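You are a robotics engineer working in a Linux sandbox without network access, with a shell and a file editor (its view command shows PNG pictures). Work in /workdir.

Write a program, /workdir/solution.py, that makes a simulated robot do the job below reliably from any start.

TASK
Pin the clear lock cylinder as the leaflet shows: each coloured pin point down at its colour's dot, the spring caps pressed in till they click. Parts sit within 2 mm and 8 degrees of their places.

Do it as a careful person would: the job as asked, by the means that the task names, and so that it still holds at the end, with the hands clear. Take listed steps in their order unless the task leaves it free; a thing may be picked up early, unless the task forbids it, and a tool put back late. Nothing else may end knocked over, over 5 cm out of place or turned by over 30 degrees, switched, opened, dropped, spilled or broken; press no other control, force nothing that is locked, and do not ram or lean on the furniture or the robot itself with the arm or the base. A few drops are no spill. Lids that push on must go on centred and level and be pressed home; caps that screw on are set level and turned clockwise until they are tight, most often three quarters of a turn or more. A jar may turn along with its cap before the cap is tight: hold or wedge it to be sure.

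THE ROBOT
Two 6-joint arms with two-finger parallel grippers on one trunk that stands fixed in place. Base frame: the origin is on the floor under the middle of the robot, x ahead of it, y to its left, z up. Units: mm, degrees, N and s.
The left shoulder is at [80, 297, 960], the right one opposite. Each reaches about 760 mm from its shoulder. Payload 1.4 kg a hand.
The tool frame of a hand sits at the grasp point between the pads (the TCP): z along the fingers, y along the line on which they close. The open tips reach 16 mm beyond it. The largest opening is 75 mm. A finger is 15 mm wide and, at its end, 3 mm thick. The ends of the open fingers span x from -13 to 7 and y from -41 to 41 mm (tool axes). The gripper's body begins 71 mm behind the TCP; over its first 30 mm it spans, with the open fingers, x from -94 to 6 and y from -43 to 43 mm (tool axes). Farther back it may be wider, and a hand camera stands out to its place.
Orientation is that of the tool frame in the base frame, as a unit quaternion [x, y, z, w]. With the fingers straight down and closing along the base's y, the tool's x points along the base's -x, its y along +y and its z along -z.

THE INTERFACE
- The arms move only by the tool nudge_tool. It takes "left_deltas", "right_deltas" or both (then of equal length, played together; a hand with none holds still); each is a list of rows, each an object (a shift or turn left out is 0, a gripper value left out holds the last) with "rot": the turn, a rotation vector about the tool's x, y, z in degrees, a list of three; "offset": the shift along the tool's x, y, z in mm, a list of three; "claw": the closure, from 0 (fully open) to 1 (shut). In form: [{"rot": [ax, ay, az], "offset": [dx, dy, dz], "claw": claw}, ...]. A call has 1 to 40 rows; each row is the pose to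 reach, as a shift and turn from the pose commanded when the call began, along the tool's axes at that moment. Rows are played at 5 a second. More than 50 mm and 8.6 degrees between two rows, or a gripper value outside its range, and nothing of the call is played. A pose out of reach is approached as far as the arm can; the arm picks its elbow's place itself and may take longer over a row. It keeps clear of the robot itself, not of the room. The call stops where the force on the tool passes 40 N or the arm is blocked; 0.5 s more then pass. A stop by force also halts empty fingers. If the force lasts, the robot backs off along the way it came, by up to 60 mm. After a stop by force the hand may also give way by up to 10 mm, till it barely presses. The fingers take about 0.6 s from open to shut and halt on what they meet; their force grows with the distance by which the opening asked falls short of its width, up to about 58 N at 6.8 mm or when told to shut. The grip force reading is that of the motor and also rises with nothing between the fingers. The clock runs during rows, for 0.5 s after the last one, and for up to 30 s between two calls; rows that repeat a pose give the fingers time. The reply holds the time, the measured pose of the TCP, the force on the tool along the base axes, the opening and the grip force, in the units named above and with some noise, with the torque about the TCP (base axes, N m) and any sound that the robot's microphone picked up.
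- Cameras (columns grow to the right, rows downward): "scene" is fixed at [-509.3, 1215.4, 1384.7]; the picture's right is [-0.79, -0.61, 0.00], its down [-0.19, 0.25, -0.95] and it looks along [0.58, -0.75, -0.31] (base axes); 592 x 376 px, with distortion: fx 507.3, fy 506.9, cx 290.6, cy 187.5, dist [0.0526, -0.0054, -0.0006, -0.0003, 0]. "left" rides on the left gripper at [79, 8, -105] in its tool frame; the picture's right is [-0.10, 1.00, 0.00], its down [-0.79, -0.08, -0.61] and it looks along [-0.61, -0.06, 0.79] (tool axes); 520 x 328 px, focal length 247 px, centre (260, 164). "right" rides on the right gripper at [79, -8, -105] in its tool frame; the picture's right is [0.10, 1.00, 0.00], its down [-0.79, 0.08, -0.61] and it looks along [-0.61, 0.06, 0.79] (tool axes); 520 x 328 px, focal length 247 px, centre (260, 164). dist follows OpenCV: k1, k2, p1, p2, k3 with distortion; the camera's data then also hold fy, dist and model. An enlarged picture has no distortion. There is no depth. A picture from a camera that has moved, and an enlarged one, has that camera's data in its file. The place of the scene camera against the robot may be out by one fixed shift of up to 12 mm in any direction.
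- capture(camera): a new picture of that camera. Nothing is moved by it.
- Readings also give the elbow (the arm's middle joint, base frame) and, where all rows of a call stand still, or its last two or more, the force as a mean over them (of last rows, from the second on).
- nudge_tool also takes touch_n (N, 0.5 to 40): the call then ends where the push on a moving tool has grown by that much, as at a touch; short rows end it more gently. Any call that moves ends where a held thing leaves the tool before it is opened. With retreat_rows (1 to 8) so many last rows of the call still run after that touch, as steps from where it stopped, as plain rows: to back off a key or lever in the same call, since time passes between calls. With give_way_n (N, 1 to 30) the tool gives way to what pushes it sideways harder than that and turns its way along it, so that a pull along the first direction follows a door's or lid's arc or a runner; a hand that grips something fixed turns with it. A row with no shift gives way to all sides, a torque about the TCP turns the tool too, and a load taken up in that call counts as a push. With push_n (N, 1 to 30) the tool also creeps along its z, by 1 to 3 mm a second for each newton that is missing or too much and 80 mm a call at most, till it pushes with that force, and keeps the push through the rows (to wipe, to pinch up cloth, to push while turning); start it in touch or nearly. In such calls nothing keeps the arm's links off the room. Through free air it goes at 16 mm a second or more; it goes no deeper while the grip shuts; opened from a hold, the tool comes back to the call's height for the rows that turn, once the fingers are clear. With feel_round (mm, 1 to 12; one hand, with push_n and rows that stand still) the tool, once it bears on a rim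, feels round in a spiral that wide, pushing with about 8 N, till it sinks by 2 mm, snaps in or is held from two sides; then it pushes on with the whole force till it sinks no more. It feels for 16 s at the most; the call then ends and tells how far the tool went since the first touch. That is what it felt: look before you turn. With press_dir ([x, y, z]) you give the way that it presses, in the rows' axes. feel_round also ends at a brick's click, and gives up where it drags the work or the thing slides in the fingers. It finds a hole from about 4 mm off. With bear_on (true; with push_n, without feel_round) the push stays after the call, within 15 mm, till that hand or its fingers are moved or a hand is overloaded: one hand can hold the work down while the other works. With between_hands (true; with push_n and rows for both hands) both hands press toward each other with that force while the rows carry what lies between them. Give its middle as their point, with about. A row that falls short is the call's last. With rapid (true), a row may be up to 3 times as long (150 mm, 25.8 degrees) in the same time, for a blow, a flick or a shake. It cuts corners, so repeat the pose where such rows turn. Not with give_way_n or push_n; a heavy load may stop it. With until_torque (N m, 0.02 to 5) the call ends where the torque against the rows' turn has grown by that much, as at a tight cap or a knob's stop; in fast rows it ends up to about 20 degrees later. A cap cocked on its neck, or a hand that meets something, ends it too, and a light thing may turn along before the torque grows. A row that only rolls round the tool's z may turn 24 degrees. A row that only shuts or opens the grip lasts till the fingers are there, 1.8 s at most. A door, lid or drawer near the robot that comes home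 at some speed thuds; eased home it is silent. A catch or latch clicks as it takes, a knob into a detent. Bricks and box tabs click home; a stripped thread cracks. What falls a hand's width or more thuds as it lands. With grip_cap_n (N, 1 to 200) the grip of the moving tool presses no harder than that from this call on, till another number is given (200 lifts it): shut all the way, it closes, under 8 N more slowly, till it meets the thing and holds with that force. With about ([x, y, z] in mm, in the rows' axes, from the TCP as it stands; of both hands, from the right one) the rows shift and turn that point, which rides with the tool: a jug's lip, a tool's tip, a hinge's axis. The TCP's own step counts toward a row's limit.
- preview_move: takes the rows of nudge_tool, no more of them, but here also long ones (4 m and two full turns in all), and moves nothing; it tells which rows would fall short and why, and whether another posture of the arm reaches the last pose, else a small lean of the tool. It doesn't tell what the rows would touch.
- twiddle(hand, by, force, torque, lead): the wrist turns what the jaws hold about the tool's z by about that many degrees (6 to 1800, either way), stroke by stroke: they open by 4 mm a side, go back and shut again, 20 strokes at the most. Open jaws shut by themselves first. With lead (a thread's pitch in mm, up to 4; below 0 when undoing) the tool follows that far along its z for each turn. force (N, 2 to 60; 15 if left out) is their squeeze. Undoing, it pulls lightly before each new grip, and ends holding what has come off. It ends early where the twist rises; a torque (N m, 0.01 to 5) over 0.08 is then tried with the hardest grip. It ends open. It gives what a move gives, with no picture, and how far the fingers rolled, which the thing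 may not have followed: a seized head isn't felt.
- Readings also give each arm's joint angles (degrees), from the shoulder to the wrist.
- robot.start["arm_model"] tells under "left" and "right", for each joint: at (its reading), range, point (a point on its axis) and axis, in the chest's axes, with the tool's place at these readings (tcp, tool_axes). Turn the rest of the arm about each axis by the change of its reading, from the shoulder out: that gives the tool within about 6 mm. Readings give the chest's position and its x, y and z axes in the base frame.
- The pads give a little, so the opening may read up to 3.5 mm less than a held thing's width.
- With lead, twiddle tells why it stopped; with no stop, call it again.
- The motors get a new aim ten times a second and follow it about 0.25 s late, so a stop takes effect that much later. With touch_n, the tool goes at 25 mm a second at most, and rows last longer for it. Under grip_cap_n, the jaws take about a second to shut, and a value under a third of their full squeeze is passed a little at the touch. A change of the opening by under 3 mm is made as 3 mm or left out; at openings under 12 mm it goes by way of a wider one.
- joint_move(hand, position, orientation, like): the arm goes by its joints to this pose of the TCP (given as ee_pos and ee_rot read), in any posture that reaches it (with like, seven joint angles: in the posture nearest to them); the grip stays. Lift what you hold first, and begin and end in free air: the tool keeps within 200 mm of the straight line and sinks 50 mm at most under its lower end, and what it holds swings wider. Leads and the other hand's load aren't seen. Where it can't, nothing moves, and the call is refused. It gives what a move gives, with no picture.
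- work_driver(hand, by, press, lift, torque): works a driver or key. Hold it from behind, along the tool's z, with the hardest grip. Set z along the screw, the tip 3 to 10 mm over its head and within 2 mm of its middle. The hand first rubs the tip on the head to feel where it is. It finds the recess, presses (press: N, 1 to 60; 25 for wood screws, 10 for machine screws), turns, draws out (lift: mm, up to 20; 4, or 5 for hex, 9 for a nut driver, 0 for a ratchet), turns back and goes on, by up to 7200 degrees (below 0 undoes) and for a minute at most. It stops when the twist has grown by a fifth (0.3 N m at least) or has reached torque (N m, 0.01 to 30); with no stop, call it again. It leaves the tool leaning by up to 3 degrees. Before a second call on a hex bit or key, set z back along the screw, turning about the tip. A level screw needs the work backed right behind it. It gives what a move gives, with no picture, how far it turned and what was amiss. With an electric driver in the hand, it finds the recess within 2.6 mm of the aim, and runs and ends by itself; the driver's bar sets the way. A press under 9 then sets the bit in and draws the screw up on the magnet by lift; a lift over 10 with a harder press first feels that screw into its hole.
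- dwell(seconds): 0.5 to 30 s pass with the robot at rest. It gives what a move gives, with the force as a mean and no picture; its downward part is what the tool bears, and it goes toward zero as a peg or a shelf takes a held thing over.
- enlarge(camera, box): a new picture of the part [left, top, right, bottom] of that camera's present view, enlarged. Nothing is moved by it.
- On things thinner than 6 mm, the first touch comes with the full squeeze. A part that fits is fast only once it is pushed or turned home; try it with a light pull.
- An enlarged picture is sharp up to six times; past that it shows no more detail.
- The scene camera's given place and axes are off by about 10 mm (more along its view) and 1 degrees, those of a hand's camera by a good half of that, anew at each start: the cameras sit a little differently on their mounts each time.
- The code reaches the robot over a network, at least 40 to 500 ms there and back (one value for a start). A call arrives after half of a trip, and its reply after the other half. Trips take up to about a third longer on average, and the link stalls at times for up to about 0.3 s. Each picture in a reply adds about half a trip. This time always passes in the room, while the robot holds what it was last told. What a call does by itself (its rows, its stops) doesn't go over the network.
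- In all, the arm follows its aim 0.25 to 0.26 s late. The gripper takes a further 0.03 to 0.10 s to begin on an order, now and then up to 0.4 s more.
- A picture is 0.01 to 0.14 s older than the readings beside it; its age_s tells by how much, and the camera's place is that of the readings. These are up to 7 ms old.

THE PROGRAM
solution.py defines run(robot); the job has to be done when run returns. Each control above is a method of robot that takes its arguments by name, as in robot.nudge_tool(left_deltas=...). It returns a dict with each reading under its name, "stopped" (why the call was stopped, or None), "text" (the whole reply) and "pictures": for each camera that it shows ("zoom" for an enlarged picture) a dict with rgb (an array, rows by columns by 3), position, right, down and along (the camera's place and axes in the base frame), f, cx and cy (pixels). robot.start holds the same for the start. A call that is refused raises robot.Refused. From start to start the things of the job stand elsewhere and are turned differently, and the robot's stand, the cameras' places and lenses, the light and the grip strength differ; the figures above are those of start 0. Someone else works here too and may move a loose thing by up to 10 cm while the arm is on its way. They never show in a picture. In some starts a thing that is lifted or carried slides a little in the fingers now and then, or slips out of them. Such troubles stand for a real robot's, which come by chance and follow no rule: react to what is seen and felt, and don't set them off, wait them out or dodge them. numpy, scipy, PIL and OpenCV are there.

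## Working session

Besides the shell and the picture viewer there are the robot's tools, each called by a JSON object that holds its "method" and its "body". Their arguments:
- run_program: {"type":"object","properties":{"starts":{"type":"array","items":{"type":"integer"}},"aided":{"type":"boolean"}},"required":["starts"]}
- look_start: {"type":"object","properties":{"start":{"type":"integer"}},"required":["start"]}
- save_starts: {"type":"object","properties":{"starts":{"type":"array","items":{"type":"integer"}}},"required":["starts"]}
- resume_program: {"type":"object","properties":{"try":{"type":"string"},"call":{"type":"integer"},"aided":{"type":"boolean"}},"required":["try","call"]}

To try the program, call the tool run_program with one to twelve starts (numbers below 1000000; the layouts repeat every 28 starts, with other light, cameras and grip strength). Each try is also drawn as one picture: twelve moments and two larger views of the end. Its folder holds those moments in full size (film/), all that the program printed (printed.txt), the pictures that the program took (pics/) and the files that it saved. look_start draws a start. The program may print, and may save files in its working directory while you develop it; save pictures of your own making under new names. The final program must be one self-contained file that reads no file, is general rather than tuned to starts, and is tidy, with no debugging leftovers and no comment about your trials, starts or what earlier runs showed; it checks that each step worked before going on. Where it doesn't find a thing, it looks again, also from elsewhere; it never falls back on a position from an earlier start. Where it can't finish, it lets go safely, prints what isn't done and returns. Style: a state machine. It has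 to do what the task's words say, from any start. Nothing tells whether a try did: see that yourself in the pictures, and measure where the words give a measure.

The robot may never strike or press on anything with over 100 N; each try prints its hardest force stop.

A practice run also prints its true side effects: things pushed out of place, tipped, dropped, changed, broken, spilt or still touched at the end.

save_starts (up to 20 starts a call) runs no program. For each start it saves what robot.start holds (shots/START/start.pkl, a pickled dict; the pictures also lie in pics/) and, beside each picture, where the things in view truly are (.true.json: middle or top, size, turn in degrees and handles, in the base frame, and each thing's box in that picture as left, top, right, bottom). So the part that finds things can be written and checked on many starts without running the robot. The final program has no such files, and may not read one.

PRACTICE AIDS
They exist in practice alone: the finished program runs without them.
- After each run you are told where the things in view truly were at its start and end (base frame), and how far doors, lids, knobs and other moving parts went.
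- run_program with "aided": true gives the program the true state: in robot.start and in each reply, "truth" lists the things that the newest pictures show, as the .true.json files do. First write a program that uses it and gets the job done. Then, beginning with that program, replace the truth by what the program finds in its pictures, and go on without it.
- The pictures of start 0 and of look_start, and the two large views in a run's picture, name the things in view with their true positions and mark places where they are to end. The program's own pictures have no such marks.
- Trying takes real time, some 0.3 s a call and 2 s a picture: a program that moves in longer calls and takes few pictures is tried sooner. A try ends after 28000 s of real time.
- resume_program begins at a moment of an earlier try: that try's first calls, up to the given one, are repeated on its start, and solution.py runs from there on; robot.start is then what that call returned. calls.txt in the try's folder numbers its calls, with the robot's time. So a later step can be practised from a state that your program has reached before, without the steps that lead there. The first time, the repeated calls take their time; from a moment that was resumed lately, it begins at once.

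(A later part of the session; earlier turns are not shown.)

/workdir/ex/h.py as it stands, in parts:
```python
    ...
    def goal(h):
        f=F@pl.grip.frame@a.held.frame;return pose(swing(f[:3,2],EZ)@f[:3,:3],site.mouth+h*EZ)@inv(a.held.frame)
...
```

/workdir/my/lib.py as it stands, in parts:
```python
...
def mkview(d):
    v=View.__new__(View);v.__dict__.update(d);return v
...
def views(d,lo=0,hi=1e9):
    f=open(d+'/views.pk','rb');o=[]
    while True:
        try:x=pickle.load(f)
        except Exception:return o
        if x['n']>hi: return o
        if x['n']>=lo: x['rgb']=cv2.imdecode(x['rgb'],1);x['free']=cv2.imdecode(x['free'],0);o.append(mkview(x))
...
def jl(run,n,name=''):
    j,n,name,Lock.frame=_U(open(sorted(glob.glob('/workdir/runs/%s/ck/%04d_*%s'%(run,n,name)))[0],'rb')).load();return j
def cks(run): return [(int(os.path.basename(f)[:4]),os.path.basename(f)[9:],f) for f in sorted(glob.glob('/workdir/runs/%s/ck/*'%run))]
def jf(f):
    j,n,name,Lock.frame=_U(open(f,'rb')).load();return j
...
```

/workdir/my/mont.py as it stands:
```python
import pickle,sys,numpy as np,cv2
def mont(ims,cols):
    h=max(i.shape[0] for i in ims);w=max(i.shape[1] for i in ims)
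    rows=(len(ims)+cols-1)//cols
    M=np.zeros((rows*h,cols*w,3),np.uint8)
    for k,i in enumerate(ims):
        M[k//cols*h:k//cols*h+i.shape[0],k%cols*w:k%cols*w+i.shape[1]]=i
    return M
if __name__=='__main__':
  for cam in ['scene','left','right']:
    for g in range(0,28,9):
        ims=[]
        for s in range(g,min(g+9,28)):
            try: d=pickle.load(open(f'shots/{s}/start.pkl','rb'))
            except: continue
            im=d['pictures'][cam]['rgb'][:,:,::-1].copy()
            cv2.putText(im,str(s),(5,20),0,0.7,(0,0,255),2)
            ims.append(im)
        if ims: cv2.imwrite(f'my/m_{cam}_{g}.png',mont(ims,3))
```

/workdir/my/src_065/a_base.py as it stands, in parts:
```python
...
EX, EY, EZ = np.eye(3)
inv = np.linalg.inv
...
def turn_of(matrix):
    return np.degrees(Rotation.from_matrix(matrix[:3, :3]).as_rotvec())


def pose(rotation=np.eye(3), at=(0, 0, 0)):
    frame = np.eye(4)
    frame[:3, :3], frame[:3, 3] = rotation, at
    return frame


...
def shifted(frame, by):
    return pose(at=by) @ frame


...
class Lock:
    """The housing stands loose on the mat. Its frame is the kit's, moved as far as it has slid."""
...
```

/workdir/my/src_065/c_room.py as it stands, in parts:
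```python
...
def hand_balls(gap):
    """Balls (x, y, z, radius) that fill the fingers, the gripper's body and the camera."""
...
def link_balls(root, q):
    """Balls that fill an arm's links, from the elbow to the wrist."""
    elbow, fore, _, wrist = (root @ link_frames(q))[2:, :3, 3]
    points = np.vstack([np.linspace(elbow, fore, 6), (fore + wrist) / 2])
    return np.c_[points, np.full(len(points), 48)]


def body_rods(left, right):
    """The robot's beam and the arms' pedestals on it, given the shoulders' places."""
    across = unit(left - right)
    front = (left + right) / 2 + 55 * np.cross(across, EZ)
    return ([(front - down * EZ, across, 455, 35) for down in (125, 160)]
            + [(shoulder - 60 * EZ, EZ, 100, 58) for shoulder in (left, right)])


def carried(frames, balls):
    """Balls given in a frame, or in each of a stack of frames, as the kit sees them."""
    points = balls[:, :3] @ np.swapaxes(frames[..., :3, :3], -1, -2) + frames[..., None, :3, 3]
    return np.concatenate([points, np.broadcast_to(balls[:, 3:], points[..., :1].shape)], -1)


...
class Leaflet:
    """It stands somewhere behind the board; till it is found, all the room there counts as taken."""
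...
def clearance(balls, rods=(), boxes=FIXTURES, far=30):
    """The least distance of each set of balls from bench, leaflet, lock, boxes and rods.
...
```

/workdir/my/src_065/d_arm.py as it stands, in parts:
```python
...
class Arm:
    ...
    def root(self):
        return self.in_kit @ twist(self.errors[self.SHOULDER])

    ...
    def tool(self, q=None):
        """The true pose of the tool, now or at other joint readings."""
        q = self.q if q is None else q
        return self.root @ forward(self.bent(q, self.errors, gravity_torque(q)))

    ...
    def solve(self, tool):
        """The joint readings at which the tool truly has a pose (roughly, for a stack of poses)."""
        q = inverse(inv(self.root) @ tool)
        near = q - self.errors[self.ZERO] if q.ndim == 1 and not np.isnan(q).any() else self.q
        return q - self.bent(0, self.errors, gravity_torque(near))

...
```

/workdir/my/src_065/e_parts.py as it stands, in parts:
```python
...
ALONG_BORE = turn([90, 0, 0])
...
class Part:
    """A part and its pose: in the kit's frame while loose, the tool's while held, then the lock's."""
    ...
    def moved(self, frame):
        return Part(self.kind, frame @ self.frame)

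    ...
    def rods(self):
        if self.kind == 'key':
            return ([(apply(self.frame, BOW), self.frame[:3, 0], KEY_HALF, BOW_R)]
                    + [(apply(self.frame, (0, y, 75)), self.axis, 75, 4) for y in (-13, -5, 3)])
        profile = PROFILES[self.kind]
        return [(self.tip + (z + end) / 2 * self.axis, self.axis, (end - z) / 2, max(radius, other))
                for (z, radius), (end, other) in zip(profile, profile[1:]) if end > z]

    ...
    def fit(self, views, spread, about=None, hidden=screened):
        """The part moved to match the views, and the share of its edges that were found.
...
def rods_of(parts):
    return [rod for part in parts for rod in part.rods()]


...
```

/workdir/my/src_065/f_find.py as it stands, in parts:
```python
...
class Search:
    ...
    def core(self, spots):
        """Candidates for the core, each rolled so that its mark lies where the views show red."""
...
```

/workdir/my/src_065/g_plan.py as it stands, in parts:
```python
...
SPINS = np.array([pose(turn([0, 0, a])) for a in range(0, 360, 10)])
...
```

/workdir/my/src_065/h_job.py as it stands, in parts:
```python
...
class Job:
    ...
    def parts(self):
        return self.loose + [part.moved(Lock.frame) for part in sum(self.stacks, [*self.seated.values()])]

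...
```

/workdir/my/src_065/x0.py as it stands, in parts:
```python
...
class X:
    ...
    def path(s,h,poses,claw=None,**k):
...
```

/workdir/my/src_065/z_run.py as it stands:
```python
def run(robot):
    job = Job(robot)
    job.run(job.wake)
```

View /workdir/my/a.png

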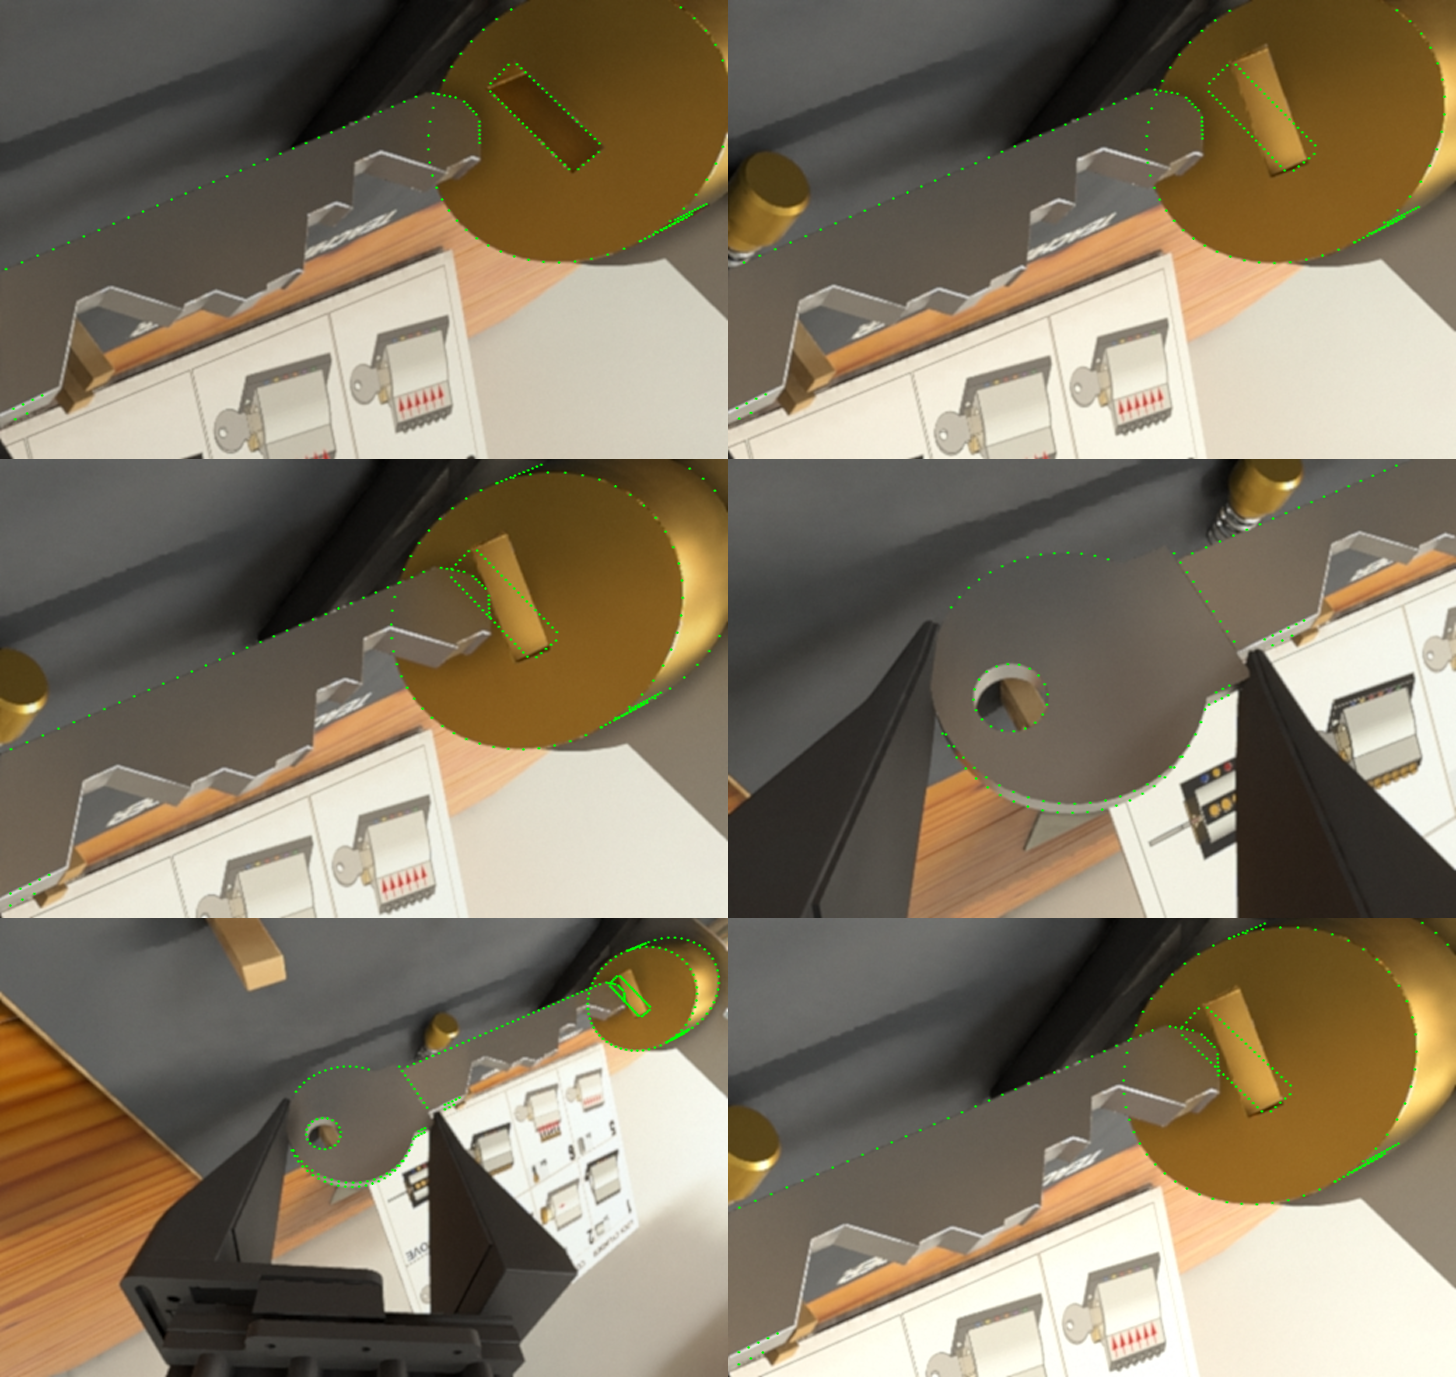

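```bash
cd /workdir; sed -n 197,372p src/f_find.py; sed -n 135,182p src/g_plan.py; sed -n 262,347p src/g_plan.py; python3 - <<'EOF'
import cv2,numpy as np
d='/workdir/runs/065_start3046/film/'
ims=[cv2.resize(cv2.imread(d+n),(800,500)) for n in('00_0s.png','03_231s.png','04_371s.png')]
ims.append(cv2.resize(cv2.imread('/workdir/runs/065_start3046/pics/257_zoom.png'),(800,500)))
cv2.imwrite('/workdir/my/v1.png',np.vstack([np.hstack(ims[:2]),np.hstack(ims[2:])]))
EOF
```

```text
class Search:
    """Looks for loose parts in a set of views."""

    def __init__(self, views):
        self.views, self.rng = views, np.random.default_rng(0)
        self.fine = [grain(view) for view in views]
        self.coarse = self.blurred(1.8)

    def blurred(self, width):
        return [cv2.GaussianBlur(field, (0, 0), width) for field in self.fine]

    def score(self, kind, middles, axes):
        unlikely = 0
        if kind != 'core':
            perched = (terrain(middles) > MAT_Z) & (axes[:, 2] < .98)
            unlikely = .05 * sunk(kind, middles, axes) + .07 * perched
        return likeness(self.views, self.fine, kind, middles, axes) - unlikely

    def lying(self, kind, spots, turns, count):
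        """The most promising ways for a part to lie at the spots."""
        grains = self.blurred(5) if kind == 'core' else self.coarse
        tried = []
        for some in np.array_split(spots, 1 + len(spots) * turns // 20000):
            yaws = (np.arange(turns) + self.rng.random((len(some), 1))) * 2 * np.pi / turns
            poses = resting(kind, np.repeat(some, turns, 0), yaws.ravel(), self.rng.uniform(.3, 1.6, yaws.size))
            scores = likeness(self.views, grains, kind, *poses)
            tried.append([values[np.argsort(-scores)[:4000]] for values in (*poses, scores)])
        middles, axes, scores = map(np.concatenate, zip(*tried))
        best = peaks(middles + 6 * axes, scores, 6, count)
        return middles[best], axes[best]

    def refine(self, kind, middles, axes, shift, tilt):
        """The best few of many rough poses, made exact, as (score, part)."""
        score = functools.partial(self.score, kind)
        for draws, kept in ((30, 20), (150, 12)):
            middles, axes, scores = climb(score, middles, axes, shift, tilt, self.rng, draws)
            if kind != 'core':
                scores -= 1.2 * np.maximum(discord(self.views, kind, middles, axes) - .06, 0)
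            best = peaks(middles + 6 * axes, scores, 4, kept)
            middles, axes, scores = middles[best], axes[best], scores[best]
        return [(value, Part.at(kind, middle, axis)) for value, middle, axis in zip(scores, middles, axes)]

    def small(self, kinds, spots):
        """Candidates for pins and caps at the spots, as (score, part)."""
        spots, found, lying = busy_spots(self.views, self.fine, spots), [], {}
        for kind in kinds if len(spots) else []:
            length = PROFILES[kind][-1][0]
            shape = kind if kind == 'cap' else 'driver' if length < 24 else 'orange'
            if shape not in lying:
                lying[shape] = self.lying(shape, spots, *((18, 250) if kind == 'cap' else (9, 60)))
            middles, axes = lying[shape]
            if kind in PIN_LENGTH:
                middles, axes = np.tile(middles, (2, 1)), np.vstack([axes, -axes])
            found += self.refine(kind, middles, axes, 2, np.array([.15, .15, .25]))
            middles = np.c_[spots[:, :2], ground(spots) + length / 2]
            axes = np.tile(-EZ if kind == 'cap' else EZ, (len(spots), 1))
            best = peaks(middles, likeness(self.views, self.coarse, kind, middles, axes), 8, 30)
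            found += self.refine(kind, middles[best], axes[best], np.array([1, 1, 0]), 0)
            middles = np.array([(x, y, MAT_Z + length / 2) for x, y in HOLDERS])
            found += self.refine(kind, middles, np.tile(EZ, (len(middles), 1)), 0, 0)
        return [self.vetted(score, part) for score, part in found if score > .19]

    def vetted(self, score, part):
        """A candidate fitted edge by edge; the share of its edges that are found counts toward its score."""
        views = [view for view in self.views if in_sight(view, part.middle[None])[0]]
        part, share = refit(part, views, 1)
        return score / 2 + .3 * share * len(views) / (len(views) + .4) + .03 * (part.axis[2] > .98), part

    def stowed(self):
        """Candidates for the key in its stand, the core in its cradle and caps in their rack."""
        parts = [Part(kind, pose(ALONG_BORE, at)) for kind, at in STOWED.items()]
        parts += [Part('cap', pose(at=(x, y, RACK_Z - CAP_SHANK))) for x, y in RACK]
        fits = [part.fit(self.views, np.diag([.5, .5, .5, 1, 1, 1])**2) for part in parts]
        return [(share - .25, part) for part, share in fits]

    def shifted_key(self):
        """Candidates for the key farther along its stand, where it tips onto its shoulder or its bow."""
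        middle = pose(at=KEY_LENGTH / 2 * EZ)
        keys = [Part('key', pose(ALONG_BORE, STOWED['key']) @ middle
                     @ twist([0, .15 * abs(along), -along, -.18 * along, 0, 0]) @ inv(middle))
                for along in range(-30, 46, 5)]
        for spread in ([.5, 2, 3, 2, .5, 2], [.5, 1, 1, 1, .5, 1]):
            keys, shares = zip(*[key.fit(self.views, np.diag(spread)**2) for key in keys])
        return [(share - .28, key) for key, share in zip(keys, shares)]

    def best_keys(self, rows, grains, frames, moves):
        """Each pose of the key after the move that matches best, and the scores."""
        found = []
        for some in np.array_split(frames, 1 + len(frames) * len(moves) // 3000):
            tried = some[:, None] @ np.array(moves)
            scores = key_likeness(self.views, grains, rows, tried)
            found.append((tried[np.arange(len(some)), scores.argmax(1)], scores.max(1)))
        return map(np.concatenate, zip(*found))

    def climbed_keys(self, rows, frames, spread):
        for width in .7**np.arange(7):
            moves = [pose(), *map(twist, self.rng.normal(size=(150, 6)) * spread * width)]
            frames, scores = self.best_keys(rows, self.coarse if width > .4 else self.fine, frames, moves)
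        return frames, scores

    def vetted_keys(self, frames, scores):
        """The best of these poses that, fitted edge by edge, have the key rest on something."""
        found = []
        for k in np.argsort(-scores)[:6]:
            key, share = Part('key', frames[k]).fit(self.views, np.diag([2, 1, 1, 1, 2, 3])**2)
            if abs(clearance(carried(key.frame, key.balls()))) < 5:
                found.append((scores[k] / 2 + .3 * share, key))
        return found

    def fallen_key(self, spots):
        """Candidates for the key lying or leaning: first its round bow is sought, then the way of its blade."""
        rows = (key_edges(1000 * EX)[:, :2] - (BOW, 0 * BOW)) * (0, 1, 1)
        bow = np.unique(rows[np.isclose(norm(rows[:, 0]), BOW_R)], axis=0)[::2]
        leans = [(0, 0, 14), (0, 0, 30), *itertools.product(range(0, 360, 60), (35, 70), [35])]
        frames, scores = self.best_keys(
            bow, self.blurred(3), np.array([pose(at=spot * (1, 1, 0)) for spot in spots]),
            [pose(turn(yaw * EZ) @ turn((lean - 90) * EY), z * EZ) for yaw, lean, z in leans])
        frames, _ = self.climbed_keys(bow, frames[peaks(frames[:, :3, 3], scores, 8, 20)], (5, 2, 2, 20, 12, 12))
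        frames, _ = self.best_keys(rows, self.coarse, frames, [pose(turn(spin * EX) @ turn(flip * EZ))
                                                               for spin in range(0, 360, 2) for flip in (0, 180)])
        frames, scores = self.climbed_keys(rows, frames, (3, 1, 1, 1.5, 4, 8))
        return self.vetted_keys(frames @ pose(at=-BOW), scores)

    def standing_key(self, spots):
        """Candidates for the key standing on edge, by the pale strip of its upper rim."""
        def paleness(frames, points):
            points, total, count = carried(frames, np.c_[points, points[:, 0]])[..., :3], 0, .7
            for view, image in zip(self.views, strips):
                pixels = view.project(points)
                total, count = total + sample(image, pixels) * view.shows(pixels), count + view.shows(pixels)
            return (total / count).mean(1)

        strips = [np.minimum(cv2.morphologyEx(view.smooth().min(2), cv2.MORPH_TOPHAT, np.ones((25, 25))), 70) / 255
                  for view in self.views]
        a = np.radians(np.arange(-40, 80, 12))[:, None]
        out, middle = np.cos(a) * EY + np.sin(a) * EZ, pose(at=KEY_LENGTH / 2 * EZ)
        rim = np.array([*zip(BOW + BOW_R * out, np.cross(EX, out)), *[((0, 2, z), EZ) for z in range(10, 140, 10)]])
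        rim[:, 0] -= middle[:3, 3]
        frames = np.array([shifted(ON_EDGE, (x, y, MAT_Z)) for x, y, _ in spots])
        frames, scores = self.best_keys(
            rim, self.blurred(3), frames[np.argsort(-paleness(frames, 2 * EY[None]))[:1500]],
            [inv(ON_EDGE) @ pose(turn(yaw * EZ)) @ ON_EDGE for yaw in range(0, 360, 3)])
        frames = frames[peaks(frames[:, :3, 3], scores + 2 * paleness(frames, rim[:, 0]), 10, 20)]
        rims = np.vstack([rim + (side * EX, 0 * EX) for side in (-KEY_HALF, KEY_HALF)])
        frames, scores = self.climbed_keys(rims, frames, (2, 2, 12, 1, 2, 1))
        return self.vetted_keys(frames @ inv(middle), scores + 2 * paleness(frames, rim[:, 0]) - .2)

    def core(self, spots):
        """Candidates for the core, each rolled so that its mark lies where the views show red."""
        middles, axes = self.lying('core', spots, 48, 100)
        middles, axes = np.vstack([middles, middles - 18 * axes]), np.tile(axes, (2, 1))
        rolls = np.array([pose(turn(roll * EZ)) for roll in range(-100, 101, 2)])
        stripe, found = np.array([(0, 28, z, 0) for z in range(133, 144)], float), []
        for score, core in self.refine('core', middles, axes, 3, .07)[:4]:
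            for _ in range(2):
                seen = tints(self.views, carried(core.frame @ rolls, stripe)[..., :3])
                redness = seen[:, 0] - seen[:, 1] + .5 * seen[:, 2]
                redness -= cv2.blur(redness, (1, 15)).ravel()
                core = Part('core', core.frame @ rolls[redness.argmax()])
                core, share = core.fit(self.views, np.diag([1.5, 1.5, 1.5, 2, 2, 4])**2)
            found.append(((score + share + redness.max()) / 3.2, core))
        return found

    def candidates(self, kinds, middle, reach):
        """Candidates for parts of these kinds within reach of a place."""
        fine, coarse = (spots[norm((spots - middle)[:, :2]) < reach] for spots in map(bench_spots, (3, 6)))
        found = self.stowed() + self.small([kind for kind in kinds if kind in TINTS], fine)
        if 'key' in kinds:
            found += self.shifted_key()
            if max(score for score, part in found if part.kind == 'key') < .4:
                found += self.fallen_key(coarse) + self.standing_key(coarse)
        if 'core' in kinds:
            found += self.core(coarse[coarse[:, 1] < -40])
        return found


    return Site('mat', np.vstack([way.frame @ SPINS for way in ways]), 30 * EZ)


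def free_places(kind, rods, count, rng):
    """Poses in which a part could lie on the mat with room all round it, its grips facing up."""
    spots = rng.uniform((BOARD[0] + 45, BOARD[2] + 45, 0), (BOARD[1] - 45, BOARD[3] - 45, 0), (3000, 3))
    middles, axes = resting(kind, spots, rng.uniform(-np.pi, np.pi, len(spots)), 0)
    length, radius = (KEY_LENGTH, 20) if kind == 'key' else PROFILES[kind][-1]
    line = middles[:, None] + np.linspace(-.5, .5, 7)[:, None] * length * axes[:, None]
    line[..., 2] = MAT_Z + radius + 8
    room = clearance(np.dstack([line, np.zeros(line.shape[:2])]), rods, FIXTURES[:-1], far=50)
    free = (room > radius + 12) & (terrain(line) == MAT_Z).all(1)
    rolls = dict(core=[0], key=[-90, 90]).get(kind, [-90])
    return np.array([Part.at(kind, *place).frame @ pose(turn(roll * EZ))
                     for place in zip(middles[free], axes[free][:count]) for roll in rolls]).reshape(-1, 4, 4)


def stood_up(frames):
    """Upright poses on the mat in place of lying ones."""
    return np.array([pose(at=(*frame[:2, 3], MAT_Z)) for frame in frames]).reshape(-1, 4, 4)


def leg_costs(arms, ways, frames, site):
    """For each of some poses on the mat, the least that the postures cost between there and a site."""
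    holds, stops = np.array([grip.frame for grip in ways]), Site('mat', frames, 45 * EZ)
    return np.min([stops.tools(arm, holds)[1] + site.tools(arm, holds)[1].min(1, keepdims=True)
                   for arm in arms], (0, 1))


def edge_site(arms, rods, rng):
    """Places to stand a fallen key on edge, best where the usual grip can take it on to the lock."""
    keys = [Part('key', frame) for _ in range(8) for frame in free_places('key', rods, 40, rng)[::2]]
    frames = np.reshape([pose(turn((heading(key.axis) + 90) * EZ), (*key.middle[:2], MAT_Z)) for key in keys],
                        (-1, 4, 4)) @ ON_EDGE @ pose(at=-KEY_LENGTH / 2 * EZ)
    costs = leg_costs(arms, [grip for grip in grips('key') if grip.cost < 3], frames, bore_site('key'))
    return Site('mat', frames, 45 * EZ, np.minimum(costs**2 / 3, 28))


def refuge(arms, kind, rods, rng):
    """Where a held part can be put down on the mat: lying, a pin also on end, the key also on edge."""
    frames = free_places(kind, rods, 200 if kind == 'core' else 30, rng)
    if kind == 'key':
        frames = np.vstack([frames, edge_site(arms, rods, rng).frames])
    elif kind != 'core':
        frames = np.vstack([frame @ SPINS[::3] for frame in (*frames, *stood_up(frames))])
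    return Site('mat', frames, 40 * EZ)


    return best


def relay_plan(arms, kind, source, target, rods, limit, rng):
    """A plan to lay a part down where it can be taken better; its cost is that of both legs."""
    best = None
    for attempt in range(20 if kind == 'key' else 100):
        places = free_places(kind, rods, 4 + 80 // (1 + attempt), rng)
        if kind == 'key':
            places = places[leg_costs(arms, grips(kind), places, source) < EASY]
        stops = Site('mat', stood_up(places) if kind == 'driver' and attempt % 4 < 2 else places, source.approach)
        onward = best_plan([arms[attempt % 2]], kind, stops, target, rods, min(limit, 55 if kind == 'key' else 25))
        if onward:
            stop = site_of(Part(kind, onward.pick.tool @ inv(onward.grip.frame)))
            first = best_plan(arms, kind, source, stop, rods, limit - onward.cost)
            if first:
                limit = first.cost + onward.cost
                best = first._replace(cost=limit)
        if best and best.cost < 3 * attempt + 12:
            break
    return best


def best_touch(arms, point, approach, rods):
    """An arm, a tool pose and a point of the shut fingers with which to press on a point."""
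    if approach[2]:
        pad, choices = (4.5, 0, FINGER_TIP), itertools.product(range(-60, 61, 10), range(5, 50, 5), [0])
    else:
        pad, choices = (-1, 4, 8), itertools.product((-15, 0, 15), range(0, 55, 5), range(0, 30, 5))
    choices = np.array(list(choices))
    tools = np.array([pinch(attitude(*choice), point, pad) for choice in choices])
    stands = {arm: best_stand(tools, posture_cost(arm, tools, approach) + np.abs(choices) @ (.02, .15, .05),
                              approach, 0, rods) for arm in arms}
    arm = min(arms, key=lambda arm: stands[arm].cost + 3 * (arm is not arms[0]))
    if stands[arm].tool is None:
        raise Trouble('no hand can press there')
    return arm, stands[arm].tool, np.array(pad)


@functools.cache
def glances():
    """Tool axes, each with a direction in the picture's free half and a share of the distance."""
    draws = np.random.default_rng(0).uniform((-170, -30, -45, -.6, -.42, .9),
                                             (170, 80, 45, .6, -.2, 1.5), (5000, 6))
    return (np.array([attitude(*draw[:3]) for draw in draws]),
            unit(np.c_[draws[:, 3:5], np.ones(len(draws))]), draws[:, 5])


def viewpoint(arm, point, distance, fault, rods, room=18):
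    """Joint readings from which the camera sees a point; fault(eyes) rates the camera's places."""
    axes, sights, shares = glances()
    eyes = point - np.einsum('nij,nj->ni', axes @ arm.lens[:3, :3], sights) * shares[:, None] * distance
    tools = np.tile(np.eye(4), (len(axes), 1, 1))
    tools[:, :3, :3], tools[:, :3, 3] = axes, eyes - axes @ arm.lens[:3, 3]
    q = arm.solve(tools)
    cost = fault(eyes) + 20 * shares + np.abs(q - arm.q).max(1) / 12 + (q[:, 4] / 25)**2
    fit = (joint_room(q) > 5) & (q[:, 2] > 35) & (q[:, 2] < 150) & (tools[:, 2, 3] > 70)
    order = np.nonzero(fit)[0][np.argsort(cost[fit])]
    for some in np.array_split(order, 1 + len(order) // 40) if len(order) else []:
        free = clearance(carried(tools[some], hand_balls(arm.gap)), rods, far=room + 1) > room
        if free.any():
            return q[some[free.argmax()]]
    raise Trouble(f'the {arm.name} camera finds no place to look from')


def vantages(arms, spots, weights, count, rng):
    """Arms and joint readings from which, taken together, the spots are seen best from above."""
    options = []
    for arm in arms:
        draws = rng.uniform((-140, -30, -20, -230, -480), (140, 15, 20, 100, 510), (3000, 5))
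        tools = np.array([pose(attitude(*draw[:3]), (*draw[3:], 180)) for draw in draws])
        tools = tools[clearance(carried(tools, hand_balls(0)), boxes=()) > 25]
        q = arm.solve(tools)
        view = copy.deepcopy(arm.wide)
        view.hide([apply(inv(arm.lens), hull) for hull in hand_hulls(0, 4)])
        for k in np.nonzero((joint_room(q) > 5) & (q[:, 2] > 40) & (q[:, 2] < 140))[0]:
            view.camera = tools[k] @ arm.lens
            seen = view.shows(view.project(spots), 15) & ~screened(spots, view.eye, [RACK_BLOCK])
            options.append((arm, q[k], view.eye, seen * unit(view.eye - spots)[:, 2]**4))
    chosen = []
    for _ in range(count):
        best = max(options, key=lambda option: weights @ option[3])
        weights = weights * (1 - .6 * best[3])
        options = [option for option in options if norm(option[2] - best[2]) > 90]
        chosen.append(best)
    return [option[:2] for option in sorted(chosen, key=lambda o: (o[0].name, o[1][5] > 0, o[2][1]))]
```

View /workdir/my/v1.png

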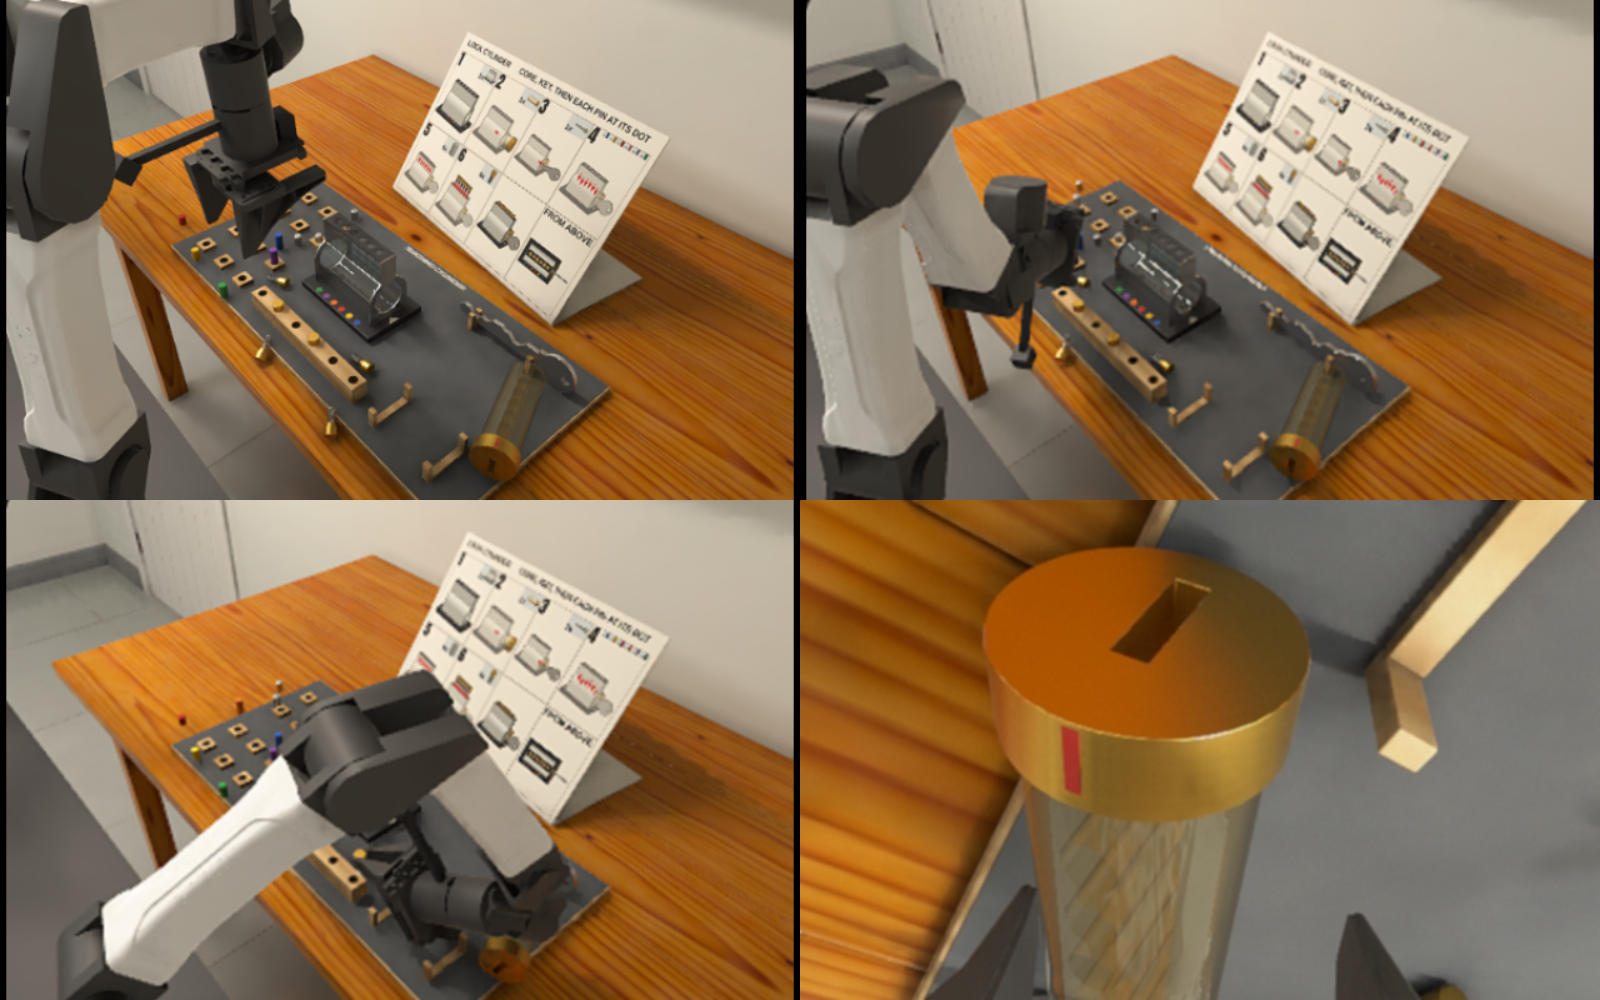

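```bash
cd /workdir; export OMP_NUM_THREADS=1 OPENBLAS_NUM_THREADS=1; ls -d runs/*/ck | wc -l; cat > my/lk.py <<'EOF'
exec(open('/workdir/my/lib.py').read())
j=jl('066_start3046',171,'choose');A=j.arms[1];core=[p for p in j.loose if p.kind=='core'][0]
q=np.array([-18,57,89,77,51,43.]);t=A.tool(q)
for dz in(0,10,20,27,34):
    tt=shifted(t,-dz*EZ);qq=A.solve(tt);B=link_balls(A.root,qq)
    print(dz,'links',[clearance(b[None],core.rods(),far=99).round(1) for b in B[-3:]],B[-2:,:3].round(),'hand',clearance(carried(tt,hand_balls(14)[-41:]),core.rods()).round(1))
R=[]
for d in sorted(glob.glob('/workdir/runs/0[3-6]*/ck')):
    run=d.split('/')[-2]
    for n,name,f in cks(run):
        if name not in('grasp','drop_in','slide_in','lay_down'): continue
        try: j=jf(f)
        except Exception as e: print(run,e);break
        a=j.arm
        try:
            if name=='grasp': t=j.goal;rods=rods_of(p for p in j.parts() if p is not j.part);kind=j.part.kind
            else: t=shifted(j.goal@inv(a.held.frame),-8*EZ*(name=='drop_in')*0);rods=rods_of(j.parts());kind=a.held.kind
            B=link_balls(a.root,a.solve(t))
        except Exception as e: print(run,e);break
        fr=Leaflet.frame; Leaflet.frame=pose(at=(900,0,0))
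        R.append((float(clearance(B,rods,far=99)),float(clearance(B,(),far=99)),float(clearance(B,body_rods(*[x.root[:3,3] for x in j.arms]),far=99)),run,n,name,kind,a.solve(t).round()))
        Leaflet.frame=fr
print(len(R))
for r in sorted(R,key=lambda r:r[0])[:30]: print('%.1f fix %.1f body %.1f'%r[:3],*r[3:])
print(sorted(round(r[2]) for r in R)[:30])
EOF
python3 my/lk.py
```

```text
117
0 links [np.float64(99.0), np.float64(84.1), np.float64(56.5)] [[ -47. -280.  199.]
 [ -71. -272.  172.]] hand 19.8
10 links [np.float64(99.0), np.float64(74.2), np.float64(46.5)] [[ -47. -280.  189.]
 [ -71. -272.  162.]] hand 15.9
20 links [np.float64(99.0), np.float64(64.3), np.float64(36.6)] [[ -47. -280.  179.]
 [ -71. -272.  152.]] hand 9.7
27 links [np.float64(92.7), np.float64(57.4), np.float64(29.6)] [[ -47. -280.  172.]
 [ -71. -272.  145.]] hand 3.1
34 links [np.float64(86.2), np.float64(50.4), np.float64(22.7)] [[ -47. -280.  165.]
 [ -71. -272.  138.]] hand -3.6
3310
37.3 fix 37.3 body 37.3 041_start162 439 grasp driver [34. 70. 53. 10. -9.  8.]
55.0 fix 55.0 body 55.0 041_start162 416 grasp driver [34. 68. 51. 25. -7. 10.]
57.9 fix 57.9 body 57.9 044_start1024 638 grasp cap [-22.  65.  58.  69.  15.  49.]
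61.5 fix 61.5 body 61.5 038_start131 485 grasp driver [-21.  82.  35.   9.  -5.  42.]
68.6 fix 68.6 body 68.6 038_start123 446 grasp driver [-24.  64.  66.  -0.   2.   0.]
70.7 fix 70.7 body 70.7 041_start162 461 grasp driver [35. 63. 57. 33. -1.  4.]
70.9 fix 71.2 body 71.2 037_start112 585 grasp cap [ 32.  52.  78.  60.   0. -62.]
71.5 fix 71.8 body 71.8 036_start84 654 grasp cap [ 32.  52.  78.  60.   0. -62.]
71.9 fix 71.9 body 71.9 036_start47 493 grasp driver [-20.  83.  33.   9.   5. -26.]
72.2 fix 72.2 body 72.2 041_start166 388 grasp driver [34. 67. 53. 24. -9. 10.]
72.6 fix 72.6 body 72.6 038_start119 383 grasp driver [35. 67. 50. 28. -2.  6.]
74.0 fix 74.0 body 74.0 036_start54 397 grasp driver [34. 66. 54. 24. -9. 10.]
74.3 fix 74.3 body 74.3 034_start22 919 grasp driver [35. 63. 57. 33. -1.  4.]
74.8 fix 74.8 body 74.8 034_start4 784 grasp driver [-34.  64.  55.  63.  -4. -52.]
75.3 fix 75.3 body 75.3 044_start1020 930 grasp cap [-35.  34. 111.  32.   0.  47.]
75.7 fix 75.7 body 75.7 032_start12 482 grasp cap [-35.  34. 111.  32.   1.  47.]
75.8 fix 75.8 body 75.8 037_start124 479 grasp cap [-35.  34. 111.  32.   0.  48.]
75.8 fix 75.8 body 75.8 045_start1020 472 grasp cap [-35.  34. 111.  32.   1.  47.]
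76.2 fix 76.2 body 76.2 035_start39 607 grasp driver [-23.  66.  58.  11.   1.  -0.]
76.4 fix 76.4 body 76.4 041_start141 426 grasp driver [-17.  71.  53.   8.  -3.   3.]
76.6 fix 76.6 body 76.6 038_start119 403 grasp driver [36. 61. 61. 29. -1.  7.]
77.0 fix 77.0 body 77.0 035_start35 383 grasp driver [35. 67. 50. 29. -2.  6.]
77.8 fix 77.8 body 77.8 036_start84 438 grasp driver [-14.  64.  59.  44. -12. -96.]
78.5 fix 79.9 body 79.9 032_start4 795 lay_down cap [  8.  44.  92.  38.  -4. -59.]
78.6 fix 78.6 body 78.6 038_start119 342 grasp driver [38. 63. 59. 24.  3. -0.]
79.3 fix 79.3 body 79.3 038_start117 675 grasp cap [-48.  66.  57.  26.  -7. -75.]
79.4 fix 79.4 body 79.4 034_start4 777 lay_down driver [-37.  57.  68.  52.   4. -55.]
79.5 fix 79.5 body 79.5 041_start153 523 grasp cap [ 39.  46.  95.  53.  11. -40.]
80.1 fix 80.1 body 80.1 037_start113 439 grasp driver [-16.  69.  55.   8.  -3.   3.]
80.5 fix 80.5 body 80.5 034_start1 1725 grasp driver [-16.  70.  54.   8.  -3.   3.]Traceback (most recent call last):
  File "/workdir/my/lk.py", line 25, in <module>
    print(sorted(round(r[2]) for r in R)[:30])
          ~~~~~~^^^^^^^^^^^^^^^^^^^^^^^^
  File "/workdir/my/lk.py", line 25, in <genexpr>
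    print(sorted(round(r[2]) for r in R)[:30])
                 ~~~~~^^^^^^
ValueError: cannot convert float NaN to integer
```

```bash
cd /workdir; export OMP_NUM_THREADS=1 OPENBLAS_NUM_THREADS=1; cat > my/lk2.py <<'EOF'
exec(open('/workdir/my/lib.py').read())
j=jl('066_start3046',171,'choose');A=j.arms[1];core=[p for p in j.loose if p.kind=='core'][0]
q=np.array([-18,57,89,77,51,43.]);t=A.tool(q)
H=hand_balls(14)[-24:]
for dz in(24,34):
    tt=shifted(t,-dz*EZ);B=carried(tt,H);c=np.array([clearance(b[None],core.rods(),far=99) for b in B]);print(dz,c.round(),H[c.argmin()])
def rodonly(B,rods):
    m,ax,h,w=map(np.array,zip(*rods));way=B[:,None,:3]-m;al=np.abs((way*ax).sum(-1));ac=np.sqrt(np.maximum((way**2).sum(-1)-al**2,0))
    d=np.sqrt(np.maximum(al-h,0)**2+np.maximum(ac-w,0)**2)-B[:,3:]
    return d.min(),d.min(1).argmin()
R=[]
for d in sorted(glob.glob('/workdir/runs/0[3-6]*/ck')):
    run=d.split('/')[-2]
    for n,name,f in cks(run):
        if name not in('grasp','drop_in','slide_in','lay_down'): continue
        try: j=jf(f)
        except Exception as e: break
        a=j.arm
        if name=='grasp': t=j.goal;rods=rods_of(p for p in j.loose if p is not j.part);kind=j.part.kind
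        else: t=j.goal@inv(a.held.frame);rods=rods_of(j.loose);kind=a.held.kind
        B=carried(t,H)
        fr=Leaflet.frame; Leaflet.frame=pose(at=(900,0,0))
        body=body_rods(*[x.root[:3,3] for x in j.arms])
        R.append((*(rodonly(B,rods) if rods else (99,0)),float(clearance(B[16:19],body,far=99)),float(clearance(B,body,far=99)),run,n,name,kind,j.site.name if j.site else '',a.solve(t).round()))
        Leaflet.frame=fr
print(len(R))
for k in(0,2,3):
    for r in sorted(R,key=lambda r:r[k])[:14]: print('loose %.1f ball %d  motor-fix %.1f all-fix %.1f'%r[:4],*r[4:])
    print()
EOF
python3 my/lk2.py
```

```text
24 [54. 51. 51. 49. 40. 35. 33. 30. 31. 30. 27. 22.  7.  7.  7.  6. 13.  8. 11. 93. 99. 99. 99. 99.] [-83.  44. -70.  14.]
34 [45. 41. 42. 39. 33. 27. 25. 21. 21. 20. 20. 19. -3. -3. -3. -4.  5.  1.  2. 85. 99. 99. 99. 99.] [-83.  44. -70.  14.]
3310
loose 3.3 ball 12  motor-fix 38.0 all-fix 14.6 032_start13 458 grasp cap chamber [ 40.  47.  95.  53.  10. -43.]
loose 3.9 ball 12  motor-fix 36.9 all-fix 13.8 041_start153 523 grasp cap hole [ 39.  46.  95.  53.  11. -40.]
loose 4.2 ball 22  motor-fix 59.5 all-fix 14.2 044_start1039 464 drop_in cap hole [-42.  55.  88. -48.   1.   1.]
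loose 5.1 ball 22  motor-fix 45.3 all-fix 4.8 037_start118 461 drop_in driver hole [-40.  44. 114. -63. -10.  -4.]
loose 5.2 ball 22  motor-fix 44.0 all-fix 3.4 035_start52 493 drop_in driver hole [-30.  46. 112. -64. -21.  -4.]
loose 5.2 ball 23  motor-fix 43.5 all-fix 9.4 034_start1 1950 grasp driver mat [ 39.  70.  45.  36.  22. -35.]
loose 5.4 ball 22  motor-fix 82.7 all-fix 10.5 036_start47 229 grasp blue bore [44. 66. 54. 11.  2. -4.]
loose 5.5 ball 22  motor-fix 70.6 all-fix 16.5 035_start43 573 drop_in cap hole [-35.  46. 106. -62.   5.  -2.]
loose 5.6 ball 22  motor-fix 82.4 all-fix 10.6 041_start159 232 grasp blue hole [44. 66. 55. 11.  2. -5.]
loose 5.7 ball 23  motor-fix 67.0 all-fix 16.7 037_start112 294 drop_in red hole [-34.  30. 136. -67.   5.   1.]
loose 5.8 ball 22  motor-fix 82.0 all-fix 10.8 038_start131 235 grasp blue hole [44. 66. 55. 11.  2. -5.]
loose 6.1 ball 22  motor-fix 45.8 all-fix 5.3 038_start128 493 drop_in driver hole [-35.  40. 124. -68. -15.  -0.]
loose 6.3 ball 22  motor-fix 66.8 all-fix 17.2 036_start61 434 drop_in driver hole [-36.  30. 136. -69.   5.  -0.]
loose 6.4 ball 22  motor-fix 69.3 all-fix 17.4 041_start155 544 drop_in cap hole [-35.  46. 105. -61.   5.  -1.]

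loose 64.6 ball 3  motor-fix 2.4 all-fix 2.4 034_start10 891 grasp cap hole [  65.   41.  129.  -25.  -20. -104.]
loose 83.4 ball 0  motor-fix 3.3 all-fix 2.2 032_start4 121 slide_in core bore [ 13.  37.  96.  32.  17. -81.]
loose 55.5 ball 0  motor-fix 10.4 all-fix 4.6 032_start13 119 slide_in core bore [ 15.  52.  72.  54.  28. -70.]
loose 85.9 ball 2  motor-fix 10.6 all-fix 10.6 045_start1029 556 grasp cap hole [-71.  51.  95.  24.  31.  92.]
loose 59.9 ball 0  motor-fix 11.3 all-fix 2.6 030_start8 138 slide_in core bore [ 13.  48.  80.  47.  31. -75.]
loose 56.2 ball 0  motor-fix 11.5 all-fix 5.5 030_start13 117 slide_in core bore [ 15.  51.  72.  54.  28. -71.]
loose 74.9 ball 3  motor-fix 11.7 all-fix 6.0 030_start12 119 slide_in core bore [ 30.  38.  98.  22.  22. -59.]
loose 56.2 ball 0  motor-fix 11.8 all-fix 5.8 032_start18 145 slide_in core bore [ 14.  45.  84.  53.  33. -73.]
loose 75.5 ball 3  motor-fix 12.1 all-fix 6.0 032_start12 119 slide_in core bore [ 30.  38.  98.  22.  22. -59.]
loose 63.9 ball 0  motor-fix 12.9 all-fix 5.0 032_start10 140 slide_in core bore [ 29.  63.  51.  55.  29. -56.]
loose 67.3 ball 0  motor-fix 13.5 all-fix 5.7 030_start2 120 slide_in core bore [ 28.  66.  43.  50.  28. -54.]
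loose 64.9 ball 0  motor-fix 14.3 all-fix 6.2 032_start6 209 slide_in core bore [ 15.  41.  91.  33.  31. -76.]
loose 101.3 ball 3  motor-fix 15.0 all-fix 2.1 032_start18 253 slide_in key bore [ 18.  39.  93.  46.  10. -68.]
loose 78.9 ball 0  motor-fix 15.4 all-fix 8.0 041_start166 121 slide_in core bore [  8.  54.  67.  53.  18. -83.]

loose 75.3 ball 8  motor-fix 69.4 all-fix -12.8 036_start79 111 grasp cap  [ 49.  42. 124. -38. -25.  20.]
loose 65.1 ball 8  motor-fix 32.6 all-fix -6.1 044_start1029 115 grasp cap  [ 52.  28. 159. -60. -23.  18.]
loose 67.2 ball 22  motor-fix 49.7 all-fix -2.6 036_start47 493 grasp driver hole [-20.  83.  33.   9.   5. -26.]
loose 50.3 ball 3  motor-fix 74.2 all-fix -2.2 035_start39 142 grasp cap hole [-53.  38. 129. -38.  17. -12.]
loose 43.9 ball 3  motor-fix 18.6 all-fix -1.9 037_start122 570 grasp cap hole [  56.   45.  141.  -56.    1. -104.]
loose 44.3 ball 3  motor-fix 18.8 all-fix -1.1 044_start1046 557 grasp cap hole [  57.   45.  141.  -56.    1. -104.]
loose 68.4 ball 23  motor-fix 53.7 all-fix -0.8 041_start159 482 grasp driver hole [-18.  83.  37.   5.   2. -42.]
loose 68.2 ball 23  motor-fix 53.9 all-fix -0.6 039_start131 485 grasp driver hole [-18.  82.  38.   4.   2. -42.]
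loose 146.6 ball 4  motor-fix 69.9 all-fix 0.2 039_start131 498 lay_down driver mat [ -5.  47. 109. -28. -30.  21.]
loose 96.3 ball 3  motor-fix 17.5 all-fix 0.8 032_start18 179 slide_in key bore [ 16.  38.  95.  43.  14. -70.]
loose 119.9 ball 23  motor-fix 69.4 all-fix 1.0 045_start1029 445 grasp driver hole [ -9.  68.  48.  59.  -8. -61.]
loose 34.2 ball 0  motor-fix 73.7 all-fix 1.0 038_start131 375 grasp driver hole [-12.  74.  48.   5.   1.   1.]
loose 81.1 ball 8  motor-fix 85.8 all-fix 1.1 030_start12 250 grasp green chamber [-31.   5. 152.  -5.   2.  -5.]
loose 62.3 ball 7  motor-fix 75.7 all-fix 1.2 037_start113 123 grasp cap  [-56.  56.  88. -10.  22. -19.]
```

View /workdir/runs/065_start3046/film/04_371s.png

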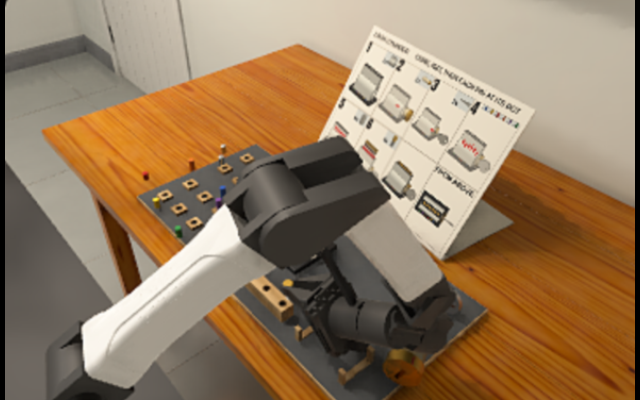

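```bash
cd /workdir; export OMP_NUM_THREADS=1 OPENBLAS_NUM_THREADS=1; cat my/ed.py; cat my/final.py; diff -r src my/src_065 && echo same; cat > my/rl.py <<'EOF'
exec(open('/workdir/my/lib.py').read())
def shares(core,V):
    return [Part('core',core.frame@s).fit(V,np.diag([.3,.3,.3,.05,.05,4])**2) for s in SPINS]
def roll(p): return turn_of(ALONG_BORE.T@Lock.frame[:3,:3].T@p.frame[:3,:3])[2]
C=[]
for d in sorted(glob.glob('/workdir/runs/0[3-6]*/ck')):
    run=d.split('/')[-2];K=cks(run)
    if not os.path.exists('/workdir/runs/%s/views.pk'%run): continue
    for (n,name,f),(n2,name2,f2) in zip(K,K[1:]):
        if name=='check_seat':
            j=jf(f2)
            if list(j.seated)==['core']:
                V=views('/workdir/runs/'+run,n2,n2)
                if V: C.append((run,[v.__dict__ for v in V],j.seated['core'].moved(Lock.frame).frame,Lock.frame))
            break
pickle.dump(C,open('/workdir/my/seat.pkl','wb'))
print(len(C))
for run,V,fr,Lock.frame in C:
    V=[mkview(v) for v in V];t=time.time();F=shares(Part('core',fr),V);s=np.array([x[1] for x in F]);r=np.array([roll(x[0]) for x in F]);k=s.argmax()
    print(run,len(V),'best %.2f roll %.1f'%(s[k],r[k]),'other %.2f at %.0f'%(s[abs(r-r[k])>8].max(),r[abs(r-r[k])>8][s[abs(r-r[k])>8].argmax()]),'median %.2f'%np.median(s),'t %.1f'%(time.time()-t))
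EOF
python3 my/rl.py; grep -h 'PLAN core' runs/0[3-6]*/out.txt | sed 's/.*PLAN //' | cut -c1-60 | awk -F'[][]' '{print $2}' | awk '{print int($2)}' | sort -n | uniq -c | tr '\n' ';'
```

```text
def ed(f,*pairs):
    f='/workdir/src/'+f if '/' not in f else f
    s=open(f).read()
    for a,b in zip(pairs[::2],pairs[1::2]):
        if isinstance(a,tuple):
            i=s.index(a[0]);j=len(s) if a[1] is None else s.index(a[1],i);s=s[:i]+b+s[j:]
        else:
            assert s.count(a)==1,(f,s.count(a),a)
            s=s.replace(a,b)
    open(f,'w').write(s)
import glob
files=sorted(glob.glob('/workdir/src/[a-h]_*.py'))+['/workdir/src/z_run.py']
open('/workdir/solution.py','w').write('\n\n\n'.join(open(f).read().strip('\n') for f in files)+'\n')
same
2
049_start2025 1 best 0.74 roll -0.2 other 0.57 at -178 median 0.46 t 0.9
066_start3046 1 best 0.74 roll -0.4 other 0.54 at 179 median 0.41 t 1.0
      5 -11;      1 -4;      8 -2;     11 -1;     71 0;      4 1;      1 2;      1 10;      2 12;      1 14;
```

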